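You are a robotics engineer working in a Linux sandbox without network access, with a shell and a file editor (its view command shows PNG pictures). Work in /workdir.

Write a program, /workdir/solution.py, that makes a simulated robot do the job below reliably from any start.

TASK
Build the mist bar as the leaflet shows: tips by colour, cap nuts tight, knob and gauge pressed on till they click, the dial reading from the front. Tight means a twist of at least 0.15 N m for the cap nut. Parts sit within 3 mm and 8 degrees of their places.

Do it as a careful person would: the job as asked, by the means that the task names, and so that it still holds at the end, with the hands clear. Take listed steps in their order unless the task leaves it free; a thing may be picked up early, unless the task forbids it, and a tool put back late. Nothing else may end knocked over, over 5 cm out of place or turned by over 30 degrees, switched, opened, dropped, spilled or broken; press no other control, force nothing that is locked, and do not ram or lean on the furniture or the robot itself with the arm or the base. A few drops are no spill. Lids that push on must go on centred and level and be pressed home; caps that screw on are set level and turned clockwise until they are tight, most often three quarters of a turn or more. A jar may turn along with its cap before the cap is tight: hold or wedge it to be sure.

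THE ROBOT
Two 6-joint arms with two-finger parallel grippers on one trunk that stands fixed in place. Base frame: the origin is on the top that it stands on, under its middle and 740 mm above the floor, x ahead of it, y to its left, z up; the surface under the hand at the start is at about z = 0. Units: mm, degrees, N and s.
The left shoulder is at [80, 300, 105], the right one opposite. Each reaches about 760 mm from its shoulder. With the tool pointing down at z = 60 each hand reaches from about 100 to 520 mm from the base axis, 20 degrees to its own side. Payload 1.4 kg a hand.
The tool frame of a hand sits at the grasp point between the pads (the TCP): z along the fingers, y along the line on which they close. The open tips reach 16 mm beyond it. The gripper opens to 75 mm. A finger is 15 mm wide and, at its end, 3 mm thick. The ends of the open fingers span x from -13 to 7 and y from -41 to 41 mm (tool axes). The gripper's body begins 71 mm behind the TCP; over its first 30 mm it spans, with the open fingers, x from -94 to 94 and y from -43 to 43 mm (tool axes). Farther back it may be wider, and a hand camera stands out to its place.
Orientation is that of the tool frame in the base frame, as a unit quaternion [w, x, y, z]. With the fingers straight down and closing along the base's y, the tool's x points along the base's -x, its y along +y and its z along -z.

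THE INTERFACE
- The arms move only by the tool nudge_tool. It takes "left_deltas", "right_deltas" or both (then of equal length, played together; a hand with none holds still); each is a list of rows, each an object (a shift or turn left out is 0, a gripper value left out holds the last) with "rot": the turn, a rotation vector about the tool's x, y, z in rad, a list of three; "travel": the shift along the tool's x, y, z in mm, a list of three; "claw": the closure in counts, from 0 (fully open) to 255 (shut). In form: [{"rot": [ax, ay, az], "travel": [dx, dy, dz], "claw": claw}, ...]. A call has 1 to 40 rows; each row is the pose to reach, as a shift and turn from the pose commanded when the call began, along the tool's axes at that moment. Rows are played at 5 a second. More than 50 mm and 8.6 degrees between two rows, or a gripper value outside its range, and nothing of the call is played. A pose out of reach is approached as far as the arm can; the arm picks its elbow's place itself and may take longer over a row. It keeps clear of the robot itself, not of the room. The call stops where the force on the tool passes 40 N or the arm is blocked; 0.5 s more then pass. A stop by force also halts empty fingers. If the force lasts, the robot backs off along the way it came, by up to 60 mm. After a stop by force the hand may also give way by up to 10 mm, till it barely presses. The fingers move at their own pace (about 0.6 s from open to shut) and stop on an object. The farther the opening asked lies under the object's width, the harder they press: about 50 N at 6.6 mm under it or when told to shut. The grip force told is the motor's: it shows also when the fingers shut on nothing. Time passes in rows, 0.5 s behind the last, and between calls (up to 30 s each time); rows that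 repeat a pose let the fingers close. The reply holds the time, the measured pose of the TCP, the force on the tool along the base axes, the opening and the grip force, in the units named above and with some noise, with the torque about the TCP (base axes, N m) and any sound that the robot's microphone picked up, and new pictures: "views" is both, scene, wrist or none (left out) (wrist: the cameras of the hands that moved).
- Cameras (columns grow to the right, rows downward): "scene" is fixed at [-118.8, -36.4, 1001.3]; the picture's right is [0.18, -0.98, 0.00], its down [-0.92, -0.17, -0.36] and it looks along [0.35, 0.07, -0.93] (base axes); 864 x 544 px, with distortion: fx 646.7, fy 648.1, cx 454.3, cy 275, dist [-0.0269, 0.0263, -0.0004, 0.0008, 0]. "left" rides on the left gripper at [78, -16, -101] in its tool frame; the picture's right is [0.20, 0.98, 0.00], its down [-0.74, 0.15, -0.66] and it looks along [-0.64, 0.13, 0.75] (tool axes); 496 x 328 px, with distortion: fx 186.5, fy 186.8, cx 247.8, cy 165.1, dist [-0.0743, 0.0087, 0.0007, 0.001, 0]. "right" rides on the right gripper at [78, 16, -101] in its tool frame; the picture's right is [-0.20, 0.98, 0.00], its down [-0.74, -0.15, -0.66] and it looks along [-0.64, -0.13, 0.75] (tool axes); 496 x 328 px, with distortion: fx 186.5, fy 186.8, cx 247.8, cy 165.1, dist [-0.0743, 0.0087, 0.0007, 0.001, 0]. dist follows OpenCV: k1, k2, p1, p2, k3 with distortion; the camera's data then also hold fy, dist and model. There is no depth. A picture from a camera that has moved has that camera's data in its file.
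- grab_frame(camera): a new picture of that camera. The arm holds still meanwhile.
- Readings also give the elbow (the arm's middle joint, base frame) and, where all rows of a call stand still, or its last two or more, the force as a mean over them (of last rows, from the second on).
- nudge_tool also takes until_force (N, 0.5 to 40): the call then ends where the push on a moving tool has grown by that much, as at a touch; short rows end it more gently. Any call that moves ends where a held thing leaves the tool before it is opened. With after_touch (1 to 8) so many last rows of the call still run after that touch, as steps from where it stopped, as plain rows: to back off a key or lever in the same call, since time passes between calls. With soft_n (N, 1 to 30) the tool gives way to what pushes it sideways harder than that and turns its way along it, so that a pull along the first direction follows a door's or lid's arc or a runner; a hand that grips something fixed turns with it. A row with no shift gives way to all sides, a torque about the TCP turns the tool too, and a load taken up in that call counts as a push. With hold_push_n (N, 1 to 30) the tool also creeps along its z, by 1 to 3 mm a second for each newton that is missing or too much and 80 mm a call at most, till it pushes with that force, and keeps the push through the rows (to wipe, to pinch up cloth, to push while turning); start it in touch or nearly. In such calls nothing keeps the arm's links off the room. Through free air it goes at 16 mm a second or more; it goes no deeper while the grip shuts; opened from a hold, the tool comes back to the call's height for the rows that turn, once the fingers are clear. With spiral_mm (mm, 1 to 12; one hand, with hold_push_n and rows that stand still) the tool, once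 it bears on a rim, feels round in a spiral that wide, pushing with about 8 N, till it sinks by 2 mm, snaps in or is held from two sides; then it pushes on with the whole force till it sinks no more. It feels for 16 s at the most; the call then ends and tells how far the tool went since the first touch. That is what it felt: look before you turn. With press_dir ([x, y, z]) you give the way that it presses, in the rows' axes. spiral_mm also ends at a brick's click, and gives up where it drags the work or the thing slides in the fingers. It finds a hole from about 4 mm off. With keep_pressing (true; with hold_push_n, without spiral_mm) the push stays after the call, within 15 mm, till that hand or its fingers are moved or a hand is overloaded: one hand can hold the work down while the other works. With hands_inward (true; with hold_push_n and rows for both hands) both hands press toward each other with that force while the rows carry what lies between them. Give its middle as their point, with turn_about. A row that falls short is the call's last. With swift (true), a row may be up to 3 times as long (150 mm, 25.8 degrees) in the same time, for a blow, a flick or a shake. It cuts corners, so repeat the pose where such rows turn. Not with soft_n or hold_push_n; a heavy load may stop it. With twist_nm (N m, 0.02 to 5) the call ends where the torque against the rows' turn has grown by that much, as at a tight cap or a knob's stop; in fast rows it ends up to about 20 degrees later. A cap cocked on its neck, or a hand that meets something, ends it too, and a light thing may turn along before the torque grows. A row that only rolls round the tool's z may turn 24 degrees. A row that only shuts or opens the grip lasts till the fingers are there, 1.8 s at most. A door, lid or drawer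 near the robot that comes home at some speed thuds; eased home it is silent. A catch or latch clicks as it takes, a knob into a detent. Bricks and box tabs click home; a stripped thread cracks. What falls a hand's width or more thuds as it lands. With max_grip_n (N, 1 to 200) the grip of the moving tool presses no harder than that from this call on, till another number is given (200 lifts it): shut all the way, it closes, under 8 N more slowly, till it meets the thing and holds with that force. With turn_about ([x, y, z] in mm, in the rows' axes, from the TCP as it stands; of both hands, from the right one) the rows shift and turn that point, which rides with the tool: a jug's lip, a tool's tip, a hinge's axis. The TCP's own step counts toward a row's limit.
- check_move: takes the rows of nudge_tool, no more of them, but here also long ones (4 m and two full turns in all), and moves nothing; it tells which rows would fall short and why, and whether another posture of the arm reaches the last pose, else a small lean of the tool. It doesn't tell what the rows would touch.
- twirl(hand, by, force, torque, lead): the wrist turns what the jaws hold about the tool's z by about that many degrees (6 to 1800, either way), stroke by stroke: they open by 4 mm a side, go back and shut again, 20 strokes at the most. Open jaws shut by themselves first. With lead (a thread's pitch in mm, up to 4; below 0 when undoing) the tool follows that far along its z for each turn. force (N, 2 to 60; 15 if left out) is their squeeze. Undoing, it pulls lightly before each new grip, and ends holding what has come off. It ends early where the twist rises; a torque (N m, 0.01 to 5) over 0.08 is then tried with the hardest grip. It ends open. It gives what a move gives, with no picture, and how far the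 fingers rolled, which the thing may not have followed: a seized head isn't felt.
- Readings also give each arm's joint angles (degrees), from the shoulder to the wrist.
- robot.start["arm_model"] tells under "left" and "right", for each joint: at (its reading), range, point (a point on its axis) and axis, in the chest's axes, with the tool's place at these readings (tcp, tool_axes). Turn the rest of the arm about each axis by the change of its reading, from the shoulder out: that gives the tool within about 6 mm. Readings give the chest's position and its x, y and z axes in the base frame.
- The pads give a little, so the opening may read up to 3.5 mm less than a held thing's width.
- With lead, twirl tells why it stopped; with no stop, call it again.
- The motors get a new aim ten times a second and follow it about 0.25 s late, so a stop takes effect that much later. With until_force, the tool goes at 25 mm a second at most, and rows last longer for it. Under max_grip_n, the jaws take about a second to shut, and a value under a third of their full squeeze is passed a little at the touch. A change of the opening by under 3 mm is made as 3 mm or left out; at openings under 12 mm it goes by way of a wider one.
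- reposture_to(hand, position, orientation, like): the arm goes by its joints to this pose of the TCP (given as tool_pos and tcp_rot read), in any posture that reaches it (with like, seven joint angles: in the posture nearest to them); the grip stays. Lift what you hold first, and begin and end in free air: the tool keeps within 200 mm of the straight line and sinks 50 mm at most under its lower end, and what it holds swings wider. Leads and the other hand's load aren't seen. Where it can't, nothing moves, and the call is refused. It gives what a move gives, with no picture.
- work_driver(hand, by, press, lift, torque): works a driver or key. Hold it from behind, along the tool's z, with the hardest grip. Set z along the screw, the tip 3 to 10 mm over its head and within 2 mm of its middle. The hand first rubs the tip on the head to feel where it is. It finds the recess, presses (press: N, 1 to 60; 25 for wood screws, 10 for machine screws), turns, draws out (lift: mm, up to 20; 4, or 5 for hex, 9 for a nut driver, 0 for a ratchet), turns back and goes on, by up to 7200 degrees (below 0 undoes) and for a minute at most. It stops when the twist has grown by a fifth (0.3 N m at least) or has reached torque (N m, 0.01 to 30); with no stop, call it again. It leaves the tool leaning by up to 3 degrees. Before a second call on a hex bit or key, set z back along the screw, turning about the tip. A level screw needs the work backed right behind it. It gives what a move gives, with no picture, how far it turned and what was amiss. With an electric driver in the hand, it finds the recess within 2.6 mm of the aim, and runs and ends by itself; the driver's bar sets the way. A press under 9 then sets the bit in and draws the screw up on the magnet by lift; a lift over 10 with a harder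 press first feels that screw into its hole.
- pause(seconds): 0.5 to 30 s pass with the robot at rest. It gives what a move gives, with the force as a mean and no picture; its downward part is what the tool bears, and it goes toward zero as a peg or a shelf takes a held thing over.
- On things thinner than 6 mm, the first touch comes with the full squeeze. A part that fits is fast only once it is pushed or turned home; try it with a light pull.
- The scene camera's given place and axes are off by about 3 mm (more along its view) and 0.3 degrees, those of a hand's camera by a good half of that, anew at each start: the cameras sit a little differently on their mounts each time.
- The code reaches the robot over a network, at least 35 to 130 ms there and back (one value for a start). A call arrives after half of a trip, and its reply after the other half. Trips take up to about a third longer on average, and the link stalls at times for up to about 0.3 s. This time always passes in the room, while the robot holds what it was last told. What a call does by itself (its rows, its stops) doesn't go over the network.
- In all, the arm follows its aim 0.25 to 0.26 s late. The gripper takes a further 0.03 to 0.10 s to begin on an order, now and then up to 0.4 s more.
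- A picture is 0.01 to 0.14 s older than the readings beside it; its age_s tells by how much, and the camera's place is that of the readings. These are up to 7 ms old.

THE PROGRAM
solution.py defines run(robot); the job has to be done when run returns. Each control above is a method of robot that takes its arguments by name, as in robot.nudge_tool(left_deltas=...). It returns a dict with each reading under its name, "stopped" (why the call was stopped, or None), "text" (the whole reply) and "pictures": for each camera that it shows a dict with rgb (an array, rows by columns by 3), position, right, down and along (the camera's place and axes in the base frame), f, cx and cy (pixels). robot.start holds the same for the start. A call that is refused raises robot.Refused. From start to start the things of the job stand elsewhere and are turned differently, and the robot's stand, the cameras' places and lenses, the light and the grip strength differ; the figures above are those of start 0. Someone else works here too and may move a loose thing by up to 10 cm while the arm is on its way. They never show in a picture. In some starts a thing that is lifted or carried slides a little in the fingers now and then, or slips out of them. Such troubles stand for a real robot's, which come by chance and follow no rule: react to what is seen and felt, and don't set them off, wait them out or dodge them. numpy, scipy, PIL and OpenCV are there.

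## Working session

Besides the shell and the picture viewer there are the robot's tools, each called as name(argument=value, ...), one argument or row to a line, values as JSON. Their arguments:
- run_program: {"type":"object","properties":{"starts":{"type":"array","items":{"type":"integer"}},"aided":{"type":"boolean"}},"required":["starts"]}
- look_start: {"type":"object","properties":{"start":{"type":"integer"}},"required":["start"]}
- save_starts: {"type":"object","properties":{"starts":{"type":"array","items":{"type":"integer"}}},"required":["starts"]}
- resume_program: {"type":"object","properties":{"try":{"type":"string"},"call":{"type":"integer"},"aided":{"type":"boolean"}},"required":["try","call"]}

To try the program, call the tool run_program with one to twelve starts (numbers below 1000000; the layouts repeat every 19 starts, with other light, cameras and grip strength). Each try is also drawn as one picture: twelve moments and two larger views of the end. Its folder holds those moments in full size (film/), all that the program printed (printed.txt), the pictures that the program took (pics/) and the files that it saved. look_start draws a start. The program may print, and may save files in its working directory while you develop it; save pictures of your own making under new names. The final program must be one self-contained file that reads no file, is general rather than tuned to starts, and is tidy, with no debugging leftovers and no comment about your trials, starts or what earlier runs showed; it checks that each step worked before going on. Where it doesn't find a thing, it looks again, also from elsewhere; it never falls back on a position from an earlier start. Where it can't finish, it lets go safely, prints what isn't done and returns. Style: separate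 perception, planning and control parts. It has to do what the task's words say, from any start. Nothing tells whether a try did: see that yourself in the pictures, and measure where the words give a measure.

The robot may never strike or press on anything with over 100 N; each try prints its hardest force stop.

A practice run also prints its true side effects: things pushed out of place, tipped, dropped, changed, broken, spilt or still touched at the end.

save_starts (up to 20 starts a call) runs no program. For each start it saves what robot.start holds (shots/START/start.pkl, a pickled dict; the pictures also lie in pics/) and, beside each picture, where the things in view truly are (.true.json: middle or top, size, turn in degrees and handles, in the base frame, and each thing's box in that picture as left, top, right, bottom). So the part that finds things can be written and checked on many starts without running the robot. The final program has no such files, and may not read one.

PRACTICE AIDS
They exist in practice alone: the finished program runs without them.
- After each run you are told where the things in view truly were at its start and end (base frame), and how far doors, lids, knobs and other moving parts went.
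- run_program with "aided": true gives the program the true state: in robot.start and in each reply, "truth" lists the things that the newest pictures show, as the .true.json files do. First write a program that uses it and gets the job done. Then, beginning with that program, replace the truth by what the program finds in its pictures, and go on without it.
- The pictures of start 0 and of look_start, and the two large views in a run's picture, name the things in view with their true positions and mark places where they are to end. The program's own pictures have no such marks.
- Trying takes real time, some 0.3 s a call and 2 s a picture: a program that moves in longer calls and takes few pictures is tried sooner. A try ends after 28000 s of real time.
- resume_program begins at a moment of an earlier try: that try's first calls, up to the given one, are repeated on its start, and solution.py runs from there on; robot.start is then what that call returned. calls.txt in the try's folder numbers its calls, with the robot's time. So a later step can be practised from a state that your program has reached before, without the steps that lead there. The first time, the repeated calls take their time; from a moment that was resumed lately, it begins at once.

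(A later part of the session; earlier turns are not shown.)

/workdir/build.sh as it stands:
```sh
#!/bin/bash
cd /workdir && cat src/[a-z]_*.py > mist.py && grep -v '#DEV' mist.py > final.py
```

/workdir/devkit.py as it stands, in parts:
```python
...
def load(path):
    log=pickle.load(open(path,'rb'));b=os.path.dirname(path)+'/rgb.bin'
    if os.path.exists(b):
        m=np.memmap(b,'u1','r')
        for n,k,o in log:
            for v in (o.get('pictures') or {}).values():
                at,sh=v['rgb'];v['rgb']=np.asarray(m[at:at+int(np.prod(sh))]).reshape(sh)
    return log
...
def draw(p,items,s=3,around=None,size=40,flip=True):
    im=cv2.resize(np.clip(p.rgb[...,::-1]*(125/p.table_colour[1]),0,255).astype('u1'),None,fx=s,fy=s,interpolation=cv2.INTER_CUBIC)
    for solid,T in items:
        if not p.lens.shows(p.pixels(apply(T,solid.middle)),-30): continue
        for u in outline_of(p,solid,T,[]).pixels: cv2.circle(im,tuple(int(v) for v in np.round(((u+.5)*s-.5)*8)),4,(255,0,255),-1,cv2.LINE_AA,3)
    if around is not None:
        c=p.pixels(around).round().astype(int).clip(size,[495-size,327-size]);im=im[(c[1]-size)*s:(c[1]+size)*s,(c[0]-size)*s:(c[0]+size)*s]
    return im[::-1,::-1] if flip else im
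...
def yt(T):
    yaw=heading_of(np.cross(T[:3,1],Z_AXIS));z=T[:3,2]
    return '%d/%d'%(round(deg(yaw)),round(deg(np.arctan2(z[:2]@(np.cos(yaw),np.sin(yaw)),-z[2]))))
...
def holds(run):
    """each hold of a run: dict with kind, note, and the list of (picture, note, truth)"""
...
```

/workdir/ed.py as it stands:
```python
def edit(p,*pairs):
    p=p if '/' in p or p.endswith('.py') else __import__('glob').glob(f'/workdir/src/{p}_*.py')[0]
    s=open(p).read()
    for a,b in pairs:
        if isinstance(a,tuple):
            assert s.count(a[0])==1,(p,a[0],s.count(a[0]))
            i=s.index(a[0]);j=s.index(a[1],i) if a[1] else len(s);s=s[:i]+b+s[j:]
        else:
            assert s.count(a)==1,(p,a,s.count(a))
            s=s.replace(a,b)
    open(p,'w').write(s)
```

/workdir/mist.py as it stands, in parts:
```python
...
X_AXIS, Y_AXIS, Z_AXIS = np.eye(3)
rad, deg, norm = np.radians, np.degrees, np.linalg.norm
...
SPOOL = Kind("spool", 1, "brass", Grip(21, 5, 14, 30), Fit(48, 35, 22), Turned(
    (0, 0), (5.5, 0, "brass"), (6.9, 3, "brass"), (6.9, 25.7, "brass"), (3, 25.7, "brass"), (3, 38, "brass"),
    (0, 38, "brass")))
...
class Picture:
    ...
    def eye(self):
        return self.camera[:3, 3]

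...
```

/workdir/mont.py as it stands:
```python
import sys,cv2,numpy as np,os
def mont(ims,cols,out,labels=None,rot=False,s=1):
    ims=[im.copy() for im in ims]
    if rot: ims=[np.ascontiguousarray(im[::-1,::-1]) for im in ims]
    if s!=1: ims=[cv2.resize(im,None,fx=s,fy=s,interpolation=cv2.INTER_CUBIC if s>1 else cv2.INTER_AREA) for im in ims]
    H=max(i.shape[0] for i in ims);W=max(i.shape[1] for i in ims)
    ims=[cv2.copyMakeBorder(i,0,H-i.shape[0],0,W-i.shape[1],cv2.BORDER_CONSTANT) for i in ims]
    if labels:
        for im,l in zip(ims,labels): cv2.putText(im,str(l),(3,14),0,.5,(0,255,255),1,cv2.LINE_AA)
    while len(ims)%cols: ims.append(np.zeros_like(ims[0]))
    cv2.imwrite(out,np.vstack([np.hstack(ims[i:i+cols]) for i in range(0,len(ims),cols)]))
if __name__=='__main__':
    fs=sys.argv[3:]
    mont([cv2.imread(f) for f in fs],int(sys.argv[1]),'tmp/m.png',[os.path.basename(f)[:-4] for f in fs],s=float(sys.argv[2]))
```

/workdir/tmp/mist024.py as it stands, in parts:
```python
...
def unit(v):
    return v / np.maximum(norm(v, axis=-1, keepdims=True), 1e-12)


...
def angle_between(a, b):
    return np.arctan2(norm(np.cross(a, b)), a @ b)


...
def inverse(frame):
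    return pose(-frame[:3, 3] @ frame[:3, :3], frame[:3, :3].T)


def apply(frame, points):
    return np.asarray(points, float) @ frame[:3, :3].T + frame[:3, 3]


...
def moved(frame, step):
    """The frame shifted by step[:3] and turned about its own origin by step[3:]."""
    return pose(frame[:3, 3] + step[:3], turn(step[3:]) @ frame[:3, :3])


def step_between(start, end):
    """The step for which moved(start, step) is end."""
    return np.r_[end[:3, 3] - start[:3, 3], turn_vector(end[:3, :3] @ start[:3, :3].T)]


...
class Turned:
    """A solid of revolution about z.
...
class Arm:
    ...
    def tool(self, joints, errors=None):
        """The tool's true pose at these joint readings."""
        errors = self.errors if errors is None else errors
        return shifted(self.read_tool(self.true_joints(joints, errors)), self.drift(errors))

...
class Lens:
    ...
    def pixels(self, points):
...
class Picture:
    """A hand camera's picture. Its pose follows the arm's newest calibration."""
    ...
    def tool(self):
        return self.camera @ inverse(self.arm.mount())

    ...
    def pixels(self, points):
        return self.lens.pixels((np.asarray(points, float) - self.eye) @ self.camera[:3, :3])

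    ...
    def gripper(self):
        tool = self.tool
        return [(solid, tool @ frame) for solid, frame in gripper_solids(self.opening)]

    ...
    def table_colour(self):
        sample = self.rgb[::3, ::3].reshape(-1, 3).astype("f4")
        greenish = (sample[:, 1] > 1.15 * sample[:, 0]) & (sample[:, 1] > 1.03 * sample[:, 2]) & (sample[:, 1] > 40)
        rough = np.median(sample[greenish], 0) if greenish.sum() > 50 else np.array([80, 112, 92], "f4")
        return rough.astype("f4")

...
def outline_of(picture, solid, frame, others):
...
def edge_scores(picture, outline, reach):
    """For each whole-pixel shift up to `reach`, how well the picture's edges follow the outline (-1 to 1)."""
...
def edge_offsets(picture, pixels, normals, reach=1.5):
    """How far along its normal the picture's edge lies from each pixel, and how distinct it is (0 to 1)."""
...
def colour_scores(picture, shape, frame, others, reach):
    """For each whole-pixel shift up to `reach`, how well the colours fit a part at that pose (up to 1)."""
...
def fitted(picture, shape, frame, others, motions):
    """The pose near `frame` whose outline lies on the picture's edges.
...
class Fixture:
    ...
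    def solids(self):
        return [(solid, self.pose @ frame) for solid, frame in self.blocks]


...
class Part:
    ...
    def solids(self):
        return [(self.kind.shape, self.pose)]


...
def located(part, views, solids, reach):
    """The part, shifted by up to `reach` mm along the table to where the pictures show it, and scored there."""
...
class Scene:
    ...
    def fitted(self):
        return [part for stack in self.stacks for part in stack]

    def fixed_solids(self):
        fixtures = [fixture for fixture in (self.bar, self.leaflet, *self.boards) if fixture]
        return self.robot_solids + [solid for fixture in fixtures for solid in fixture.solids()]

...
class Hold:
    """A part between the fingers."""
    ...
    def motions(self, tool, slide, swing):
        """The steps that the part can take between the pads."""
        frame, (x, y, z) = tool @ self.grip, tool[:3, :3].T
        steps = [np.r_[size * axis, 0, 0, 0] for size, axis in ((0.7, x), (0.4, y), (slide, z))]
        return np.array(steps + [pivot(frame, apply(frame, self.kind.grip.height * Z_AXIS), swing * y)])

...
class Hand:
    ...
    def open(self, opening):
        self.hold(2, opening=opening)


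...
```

View /workdir/tmp/m.png

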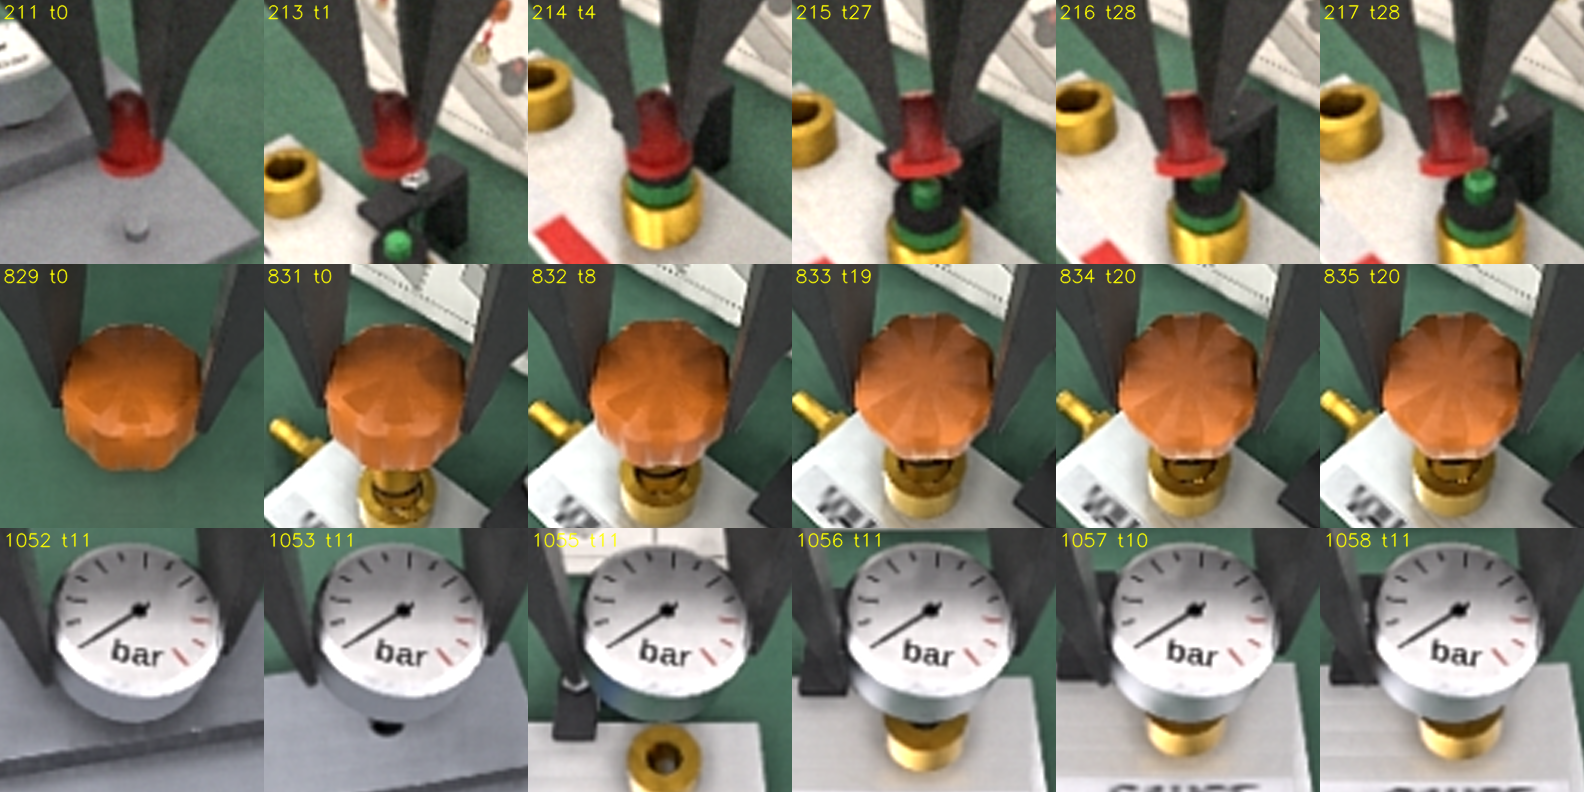

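```bash
cd /workdir && cat > x6.py <<'E'
import sys
from devkit import *
ims=[]
for k,j in [(3,12),(5,10),(3,13),(2,13),(3,14),(3,0),(3,7),(3,3)]:
    H=holds(f'024_start{k}')[j];kind=H['kind'];g=H['seq'][0][1]['grip']
    s=[x for x in H['seq'][1:9] if x[2]];p=s[0][0]
    fr=fitted(p,kind.shape,p.tool@g,p.gripper(),np.c_[np.eye(3)*1.5,np.zeros((3,3))])
    rgb=np.mean([x[0].rgb*(110/x[0].table_colour[1]) for x in s],0)
    q=Picture(rgb.clip(0,255).astype('u1'),p.lens,p.arm,p.joints,p.opening);q.table_colour=np.array([80,110*.8,92.])
    c=apply(fr,kind.shape.middle);sz=36 if kind.shape.bound>18 else 24
    ims+=[np.ascontiguousarray(draw(q,it,216//sz,c,sz)) for it in ([],[(kind.shape,fr)])]
    print(kind.name,s[0][2]['size'],yt(p.tool),(np.array(s[0][2]['centre'])-c).round(1))
mont(ims,4,'tmp/m.png',s=.9)
E
OMP_NUM_THREADS=1 python x6.py
```

```text
spool [14.0, 14.0, 38.0] 15/0 [-0.1  0.3  1. ]
spool [14.0, 14.0, 38.0] 0/1 [-0.5  1.5  0.1]
knob [34.0, 34.0, 18.0] -30/10 [-1.   0.5  2.7]
knob [34.0, 34.0, 18.0] 14/0 [2.7 0.2 1.8]
gauge [40.0, 40.0, 38.0] -13/0 [ 1.2 -1.2 -1. ]
strainer [17.0, 17.0, 36.0] 60/0 [ 0.3 -0.2  0.9]
yellow tip [17.0, 17.0, 18.0] 75/0 [ 0.4  0.8 -1.1]
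seal [17.0, 17.0, 4.0] 75/-1 [ 1.4  0.6 -1.1]
```

View /workdir/tmp/m.png

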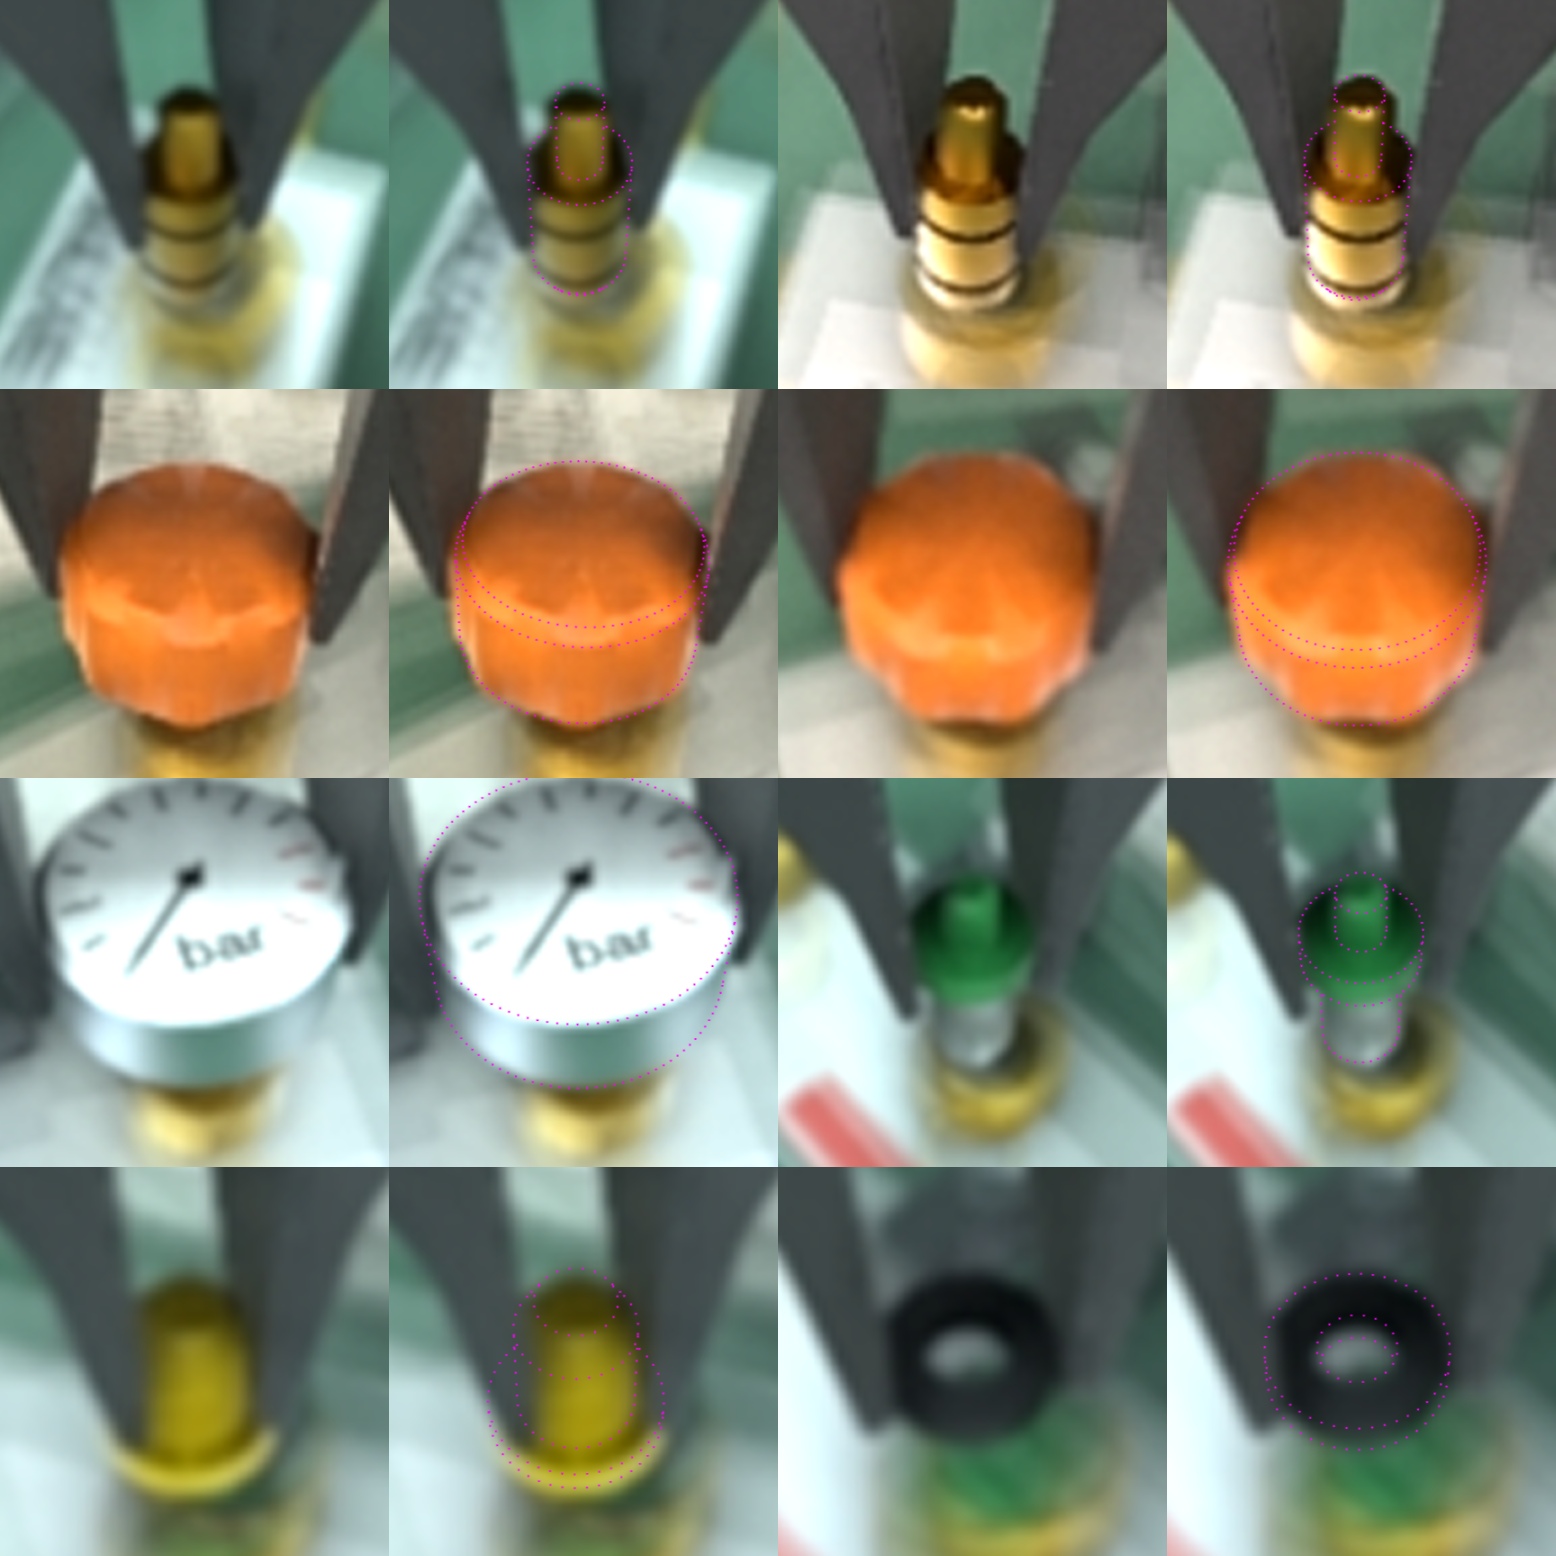

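```bash
cd /workdir && cat > x6.py <<'E'
import sys
from devkit import *
top=Turned((0,20),(6.9,20,'brass'),(6.9,26,'brass'),(3,26,'brass'),(3,38,'brass'),(0,38,'brass'))
zs=np.arange(-4,28,1.0);print(' '.join('%3d'%z for z in zs))
for k,j in [(3,12),(5,10),(0,12),(1,12),(2,12),(4,13)]:
    H=holds(f'024_start{k}')[j];kind=H['kind'];g=H['seq'][0][1]['grip'];assert kind is SPOOL
    for p,n,t in H['seq'][1:3]:
        fr=fitted(p,top,p.tool@g,p.gripper(),np.c_[np.eye(3)*1.5,np.zeros((3,3))])
        out=unit(apply(inverse(fr),p.eye)*(1,1,0))
        px=p.pixels(apply(fr,7*out+zs[:,None]*Z_AXIS))
        v=cv2.remap(p.rgb.astype('f4')[...,0],px[None].astype('f4'),None,cv2.INTER_CUBIC)[0]
        print(' '.join('%3d'%x for x in v/2.56), apply(inverse(p.tool),fr[:3,3]).round(1))
E
OMP_NUM_THREADS=1 python x6.py
```

```text
 -4  -3  -2  -1   0   1   2   3   4   5   6   7   8   9  10  11  12  13  14  15  16  17  18  19  20  21  22  23  24  25  26  27
 27  27  26  26  26  26  25  24  22  19  16  13  14  17  19  20  20  19  19  19  19  18  15  12  13  15  18  19  19  22  27  32 [ 1.3 -0.7 31.7]
 83  82  81  79  75  67  57  44  33  26  22  22  24  27  27  26  25  24  24  23  23  21  17  16  17  21  23  23  23  23  22  21 [ 1.  -0.6 31.6]
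 21  21  21  21  20  19  17  16  17  13   8   8  14  18  17  17  16  16  16  16  17  16  12   8  14  17  17  17  16  18  24  30 [ 0.4  0.9 31.4]
 40  28  12   8  11  16  24  29  27  21  15  15  24  29  29  29  29  29  29  29  30  30  21  14  22  27  29  29  30  31  32  32 [ 0.3  1.1 31.4]
 23  23  23  23  23  22  19  16  16  14  10  10  13  16  17  17  16  15  15  16  16  15  11   8  12  16  15  15  16  20  26  32 [ 1.6  0.2 28.9]
 16  16  16  17  19  21  26  29  29  24  16  15  21  24  24  24  24  23  23  22  22  21  15  10  14  20  19  19  19  20  21  20 [ 1.5  0.4 29. ]
 53  43  28  15  11  14  13  12  13  12   9   7   9  15  16  15  16  18  19  20  24  23  17   6  17  30  31  31  33  35  32  24 [ 1.   0.1 29.4]
 63  62  63  65  67  66  58  48  45  39  32  23  28  41  45  43  43  43  42  41  41  36  26  13  22  39  39  38  37  37  34  26 [ 0.9  0.2 29.5]
 25  25  24  24  24  23  21  19  18  17  16  15  15  17  19  21  20  19  19  20  19  17  16  15  15  17  19  19  20  23  29  34 [ 1.3  0.7 33. ]
 41  35  28  24  29  40  51  56  56  50  42  39  41  45  47  46  43  41  38  36  33  30  27  27  31  35  35  34  33  34  35  36 [ 0.9  1.1 33. ]
 25  25  25  24  23  22  20  18  17  16  13  10  12  16  19  18  17  17  18  18  17  16  13  10  13  15  16  16  17  21  29  34 [ 0.6  0.1 30.9]
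 54  50  47  47  47  52  59  66  67  61  47  36  35  42  46  42  38  36  34  31  29  26  23  21  28  33  32  30  30  31  38  44 [ 0.4  0.2 31.2]
```

```bash
cd /workdir && python - <<'E'
from ed import edit
edit('b',('''    (0, 0), (5.5, 0, "brass"), (6.9, 3, "brass"), (6.9, 25.7, "brass"), (3, 25.7, "brass"), (3, 38, "brass"),
    (0, 38, "brass")))''','''    (0, 0.5), (6.7, 0.5, "brass"), (6.9, 5.7, "brass"), (6.9, 7.7, "black"), (6.9, 17.8, "brass"), (6.9, 19.8, "black"),
    (6.9, 26, "brass"), (3, 26, "brass"), (3, 38, "brass"), (0, 38, "brass")))'''),
('''(0, 0), (17, 0, "orange"), (17, 15, "orange"), (16, 17.5, "orange"), (0, 17.5, "orange")''','''(0, 0), (16.5, 0, "orange"), (16.5, 15.5, "orange"), (15, 18, "orange"), (0, 18, "orange")'''))
E
./build.sh; cat > x7.py <<'E'
import sys,time
from devkit import *
from collections import defaultdict
def match(p,shape,fr,others):
    o=outline_of(p,shape,fr,others)
    if len(o.pixels)<10: return 0,0,0
    off,w=edge_offsets(p,o.pixels,o.normals)
    return (w*np.exp(-(off/.6)**2/2)).mean(),float(edge_scores(p,o,0)[0,0]),float(colour_scores(p,shape,fr,others,0)[0,0])
out=[]
for k in map(int,sys.argv[2:]):
    for j,H in enumerate(holds(f'024_start{k}')):
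        kind=H['kind'];p0,n0,t0=H['seq'][0]
        if not t0 or t0['tilt']>4 or len(H['seq'])<4: continue
        hold=Hold(p0,located(Part(kind,H['note']['part']),[p0],H['scene'].fixed_solids(),4))
        p=H['seq'][1][0];hold.grip=inverse(p.tool)@fitted(p,kind.shape,p.tool@hold.grip,p.gripper(),hold.motions(p.tool,1.5,1e-4))
        for i,(p,n,t) in enumerate(H['seq'][1:10]):
            fr=p.tool@hold.grip
            if not t or abs(t['tilt']-deg(angle_between(fr[:3,2],Z_AXIS)))>4 or i in(4,6,7): continue
            oth=H['scene'].solids()+p.gripper();row=[]
            for sw in (0,-30,-20,-15,-10,10,15,20,30):
                f=moved(fr,hold.motions(p.tool,0,rad(sw))[-1])
                f=fitted(p,kind.shape,f,oth,hold.motions(p.tool,.7,.02));row.append((*match(p,kind.shape,f,oth),deg(step_between(fr,f)[3:]@p.tool[:3,1]),*(apply(inverse(p.tool),f[:3,3])-hold.grip[:3,3])))
            out.append((kind.name,k,j,i,np.array(row)))
pickle.dump(out,open(f'tmp/sw{sys.argv[1]}.pkl','wb'))
E
export OMP_NUM_THREADS=1; time (python x7.py a 0 1 2 & python x7.py b 3 4 5; wait); cat > x8.py <<'E'
from devkit import *
D=sum((pickle.load(open(f'tmp/sw{a}.pkl','rb')) for a in 'ab'),[])
for name in dict.fromkeys(d[0] for d in D):
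    A=np.array([d[4] for d in D if d[0]==name]);print(name,len(A),'true: sub,edge,col',np.percentile(A[:,0,:3],[2,50],0).T.round(2).tolist())
    for lab,w in (('sub',(1,0,0)),('edge',(0,1,0)),('col',(0,0,1)),('sub+col',(1,0,1)),('all',(.5,.5,1))):
        S=A[...,:3]@w;far=np.abs(A[:,1:,3])>8
        fa=np.where(far,S[:,1:],-9).max(1)-S[:,0];gain=(S[:,:1]-S[:,[3,6]]).ravel()
        print('   %-8s false gain max %.2f p95 %.2f | gain at 15: p10 %.2f p50 %.2f'%(lab,fa.max(),np.percentile(fa,95),*np.percentile(gain,[10,50])))
E
python x8.py
```

```text
strainer 108 true: sub,edge,col [[0.38, 0.57], [0.31, 0.47], [0.69, 0.82]]
   sub      false gain max 0.08 p95 -0.00 | gain at 15: p10 0.12 p50 0.22
   edge     false gain max 0.12 p95 0.06 | gain at 15: p10 0.05 p50 0.17
   col      false gain max 0.08 p95 0.06 | gain at 15: p10 -0.02 p50 0.03
   sub+col  false gain max 0.11 p95 0.00 | gain at 15: p10 0.15 p50 0.26
   all      false gain max 0.10 p95 0.02 | gain at 15: p10 0.12 p50 0.24
seal 98 true: sub,edge,col [[0.34, 0.56], [0.35, 0.56], [0.77, 0.85]]
   sub      false gain max 0.09 p95 0.06 | gain at 15: p10 -0.01 p50 0.15
   edge     false gain max 0.19 p95 0.16 | gain at 15: p10 -0.07 p50 0.03
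   col      false gain max 0.09 p95 0.06 | gain at 15: p10 0.01 p50 0.08
   sub+col  false gain max 0.07 p95 0.03 | gain at 15: p10 0.04 p50 0.23
   all      false gain max 0.05 p95 0.03 | gain at 15: p10 0.02 p50 0.18
red tip 33 true: sub,edge,col [[0.39, 0.54], [0.36, 0.44], [0.84, 0.89]]
   sub      false gain max 0.13 p95 0.11 | gain at 15: p10 -0.04 p50 0.06
   edge     false gain max 0.11 p95 0.09 | gain at 15: p10 -0.04 p50 0.03
   col      false gain max 0.12 p95 0.09 | gain at 15: p10 -0.04 p50 0.01
   sub+col  false gain max 0.16 p95 0.13 | gain at 15: p10 -0.04 p50 0.07
   all      false gain max 0.13 p95 0.10 | gain at 15: p10 -0.02 p50 0.05
yellow tip 36 true: sub,edge,col [[0.4, 0.59], [0.29, 0.42], [0.77, 0.82]]
   sub      false gain max 0.13 p95 0.12 | gain at 15: p10 -0.02 p50 0.10
   edge     false gain max 0.09 p95 0.09 | gain at 15: p10 -0.02 p50 0.04
   col      false gain max 0.07 p95 0.05 | gain at 15: p10 -0.04 p50 0.00
   sub+col  false gain max 0.14 p95 0.13 | gain at 15: p10 -0.00 p50 0.11
   all      false gain max 0.09 p95 0.07 | gain at 15: p10 0.01 p50 0.08
blue tip 30 true: sub,edge,col [[0.36, 0.56], [0.24, 0.47], [0.86, 0.91]]
   sub      false gain max 0.18 p95 0.16 | gain at 15: p10 -0.06 p50 0.13
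   edge     false gain max 0.22 p95 0.21 | gain at 15: p10 -0.07 p50 0.06
   col      false gain max 0.08 p95 0.07 | gain at 15: p10 -0.03 p50 0.03
   sub+col  false gain max 0.19 p95 0.12 | gain at 15: p10 -0.03 p50 0.15
   all      false gain max 0.17 p95 0.14 | gain at 15: p10 -0.03 p50 0.11
cap nut 70 true: sub,edge,col [[0.31, 0.54], [0.35, 0.52], [0.91, 0.94]]
   sub      false gain max -0.02 p95 -0.04 | gain at 15: p10 0.14 p50 0.22
   edge     false gain max 0.01 p95 -0.01 | gain at 15: p10 0.09 p50 0.18
   col      false gain max 0.03 p95 0.02 | gain at 15: p10 -0.01 p50 0.01
   sub+col  false gain max -0.02 p95 -0.05 | gain at 15: p10 0.15 p50 0.22
   all      false gain max -0.03 p95 -0.05 | gain at 15: p10 0.12 p50 0.21
spool 42 true: sub,edge,col [[0.39, 0.61], [0.29, 0.49], [0.57, 0.68]]
   sub      false gain max 0.09 p95 0.03 | gain at 15: p10 0.06 p50 0.18
   edge     false gain max 0.10 p95 0.05 | gain at 15: p10 0.01 p50 0.13
   col      false gain max 0.09 p95 0.08 | gain at 15: p10 -0.04 p50 0.03
   sub+col  false gain max 0.06 p95 0.04 | gain at 15: p10 0.06 p50 0.21
   all      false gain max 0.04 p95 0.03 | gain at 15: p10 0.04 p50 0.18
knob 98 true: sub,edge,col [[0.44, 0.52], [0.45, 0.52], [0.92, 0.95]]
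   sub      false gain max 0.03 p95 0.01 | gain at 15: p10 0.03 p50 0.10
   edge     false gain max 0.09 p95 0.07 | gain at 15: p10 -0.06 p50 0.05
   col      false gain max 0.04 p95 0.03 | gain at 15: p10 -0.01 p50 -0.00
   sub+col  false gain max 0.04 p95 0.02 | gain at 15: p10 0.02 p50 0.10
   all      false gain max 0.06 p95 0.04 | gain at 15: p10 -0.02 p50 0.08
gauge 30 true: sub,edge,col [[0.61, 0.78], [0.58, 0.71], [0.5, 0.63]]
   sub      false gain max 0.01 p95 -0.05 | gain at 15: p10 0.29 p50 0.35
   edge     false gain max -0.03 p95 -0.05 | gain at 15: p10 0.25 p50 0.34
   col      false gain max 0.05 p95 0.04 | gain at 15: p10 0.01 p50 0.04
   sub+col  false gain max -0.13 p95 -0.14 | gain at 15: p10 0.33 p50 0.40
   all      false gain max -0.12 p95 -0.16 | gain at 15: p10 0.35 p50 0.39
real	1m7.562s
user	2m7.787s
sys	0m2.631s
```

```bash
cd /workdir; ls; wc -l src/*; cat build.sh; cat ed.py
```

```text
__pycache__
build.sh
cal0.py
crop.py
dev0.py
dev_solution.py
devkit.py
ed.py
final.py
kin0.py
lab.py
lastpics.py
mist.py
mont.py
pics
runs
shots
solution.py
src
start0
t1.py
t10.py
t11.py
t12.py
t13.py
t14.py
t15.py
t16.py
t17.py
t18.py
t2.py
t3.py
t4.py
t5.py
t6.py
t7.py
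t8.py
t9.py
tmp
u1.py
u10.py
u11.py
u2.py
u3.py
u4.py
u5.py
u6.py
u7.py
u8.py
u9.py
v1.py
v2.py
v3.py
v4.py
v5.py
vis0.py
w1.py
w2.py
w3.py
w4.py
w5.py
w6.py
x1.py
x2.py
x3.py
x4.py
x5.py
x6.py
x7.py
x8.py
   249 src/a_geometry.py
   220 src/b_models.py
   280 src/c_pictures.py
   152 src/d_calibration.py
   386 src/e_things.py
   243 src/f_planning.py
   170 src/g_control.py
    87 src/h_skills.py
   242 src/i_handling.py
    67 src/j_job.py
  2096 total
#!/bin/bash
cd /workdir && cat src/[a-z]_*.py > mist.py && grep -v '#DEV' mist.py > final.py
def edit(p,*pairs):
    p=p if '/' in p or p.endswith('.py') else __import__('glob').glob(f'/workdir/src/{p}_*.py')[0]
    s=open(p).read()
    for a,b in pairs:
        if isinstance(a,tuple):
            assert s.count(a[0])==1,(p,a[0],s.count(a[0]))
            i=s.index(a[0]);j=s.index(a[1],i) if a[1] else len(s);s=s[:i]+b+s[j:]
        else:
            assert s.count(a)==1,(p,a,s.count(a))
            s=s.replace(a,b)
    open(p,'w').write(s)
```

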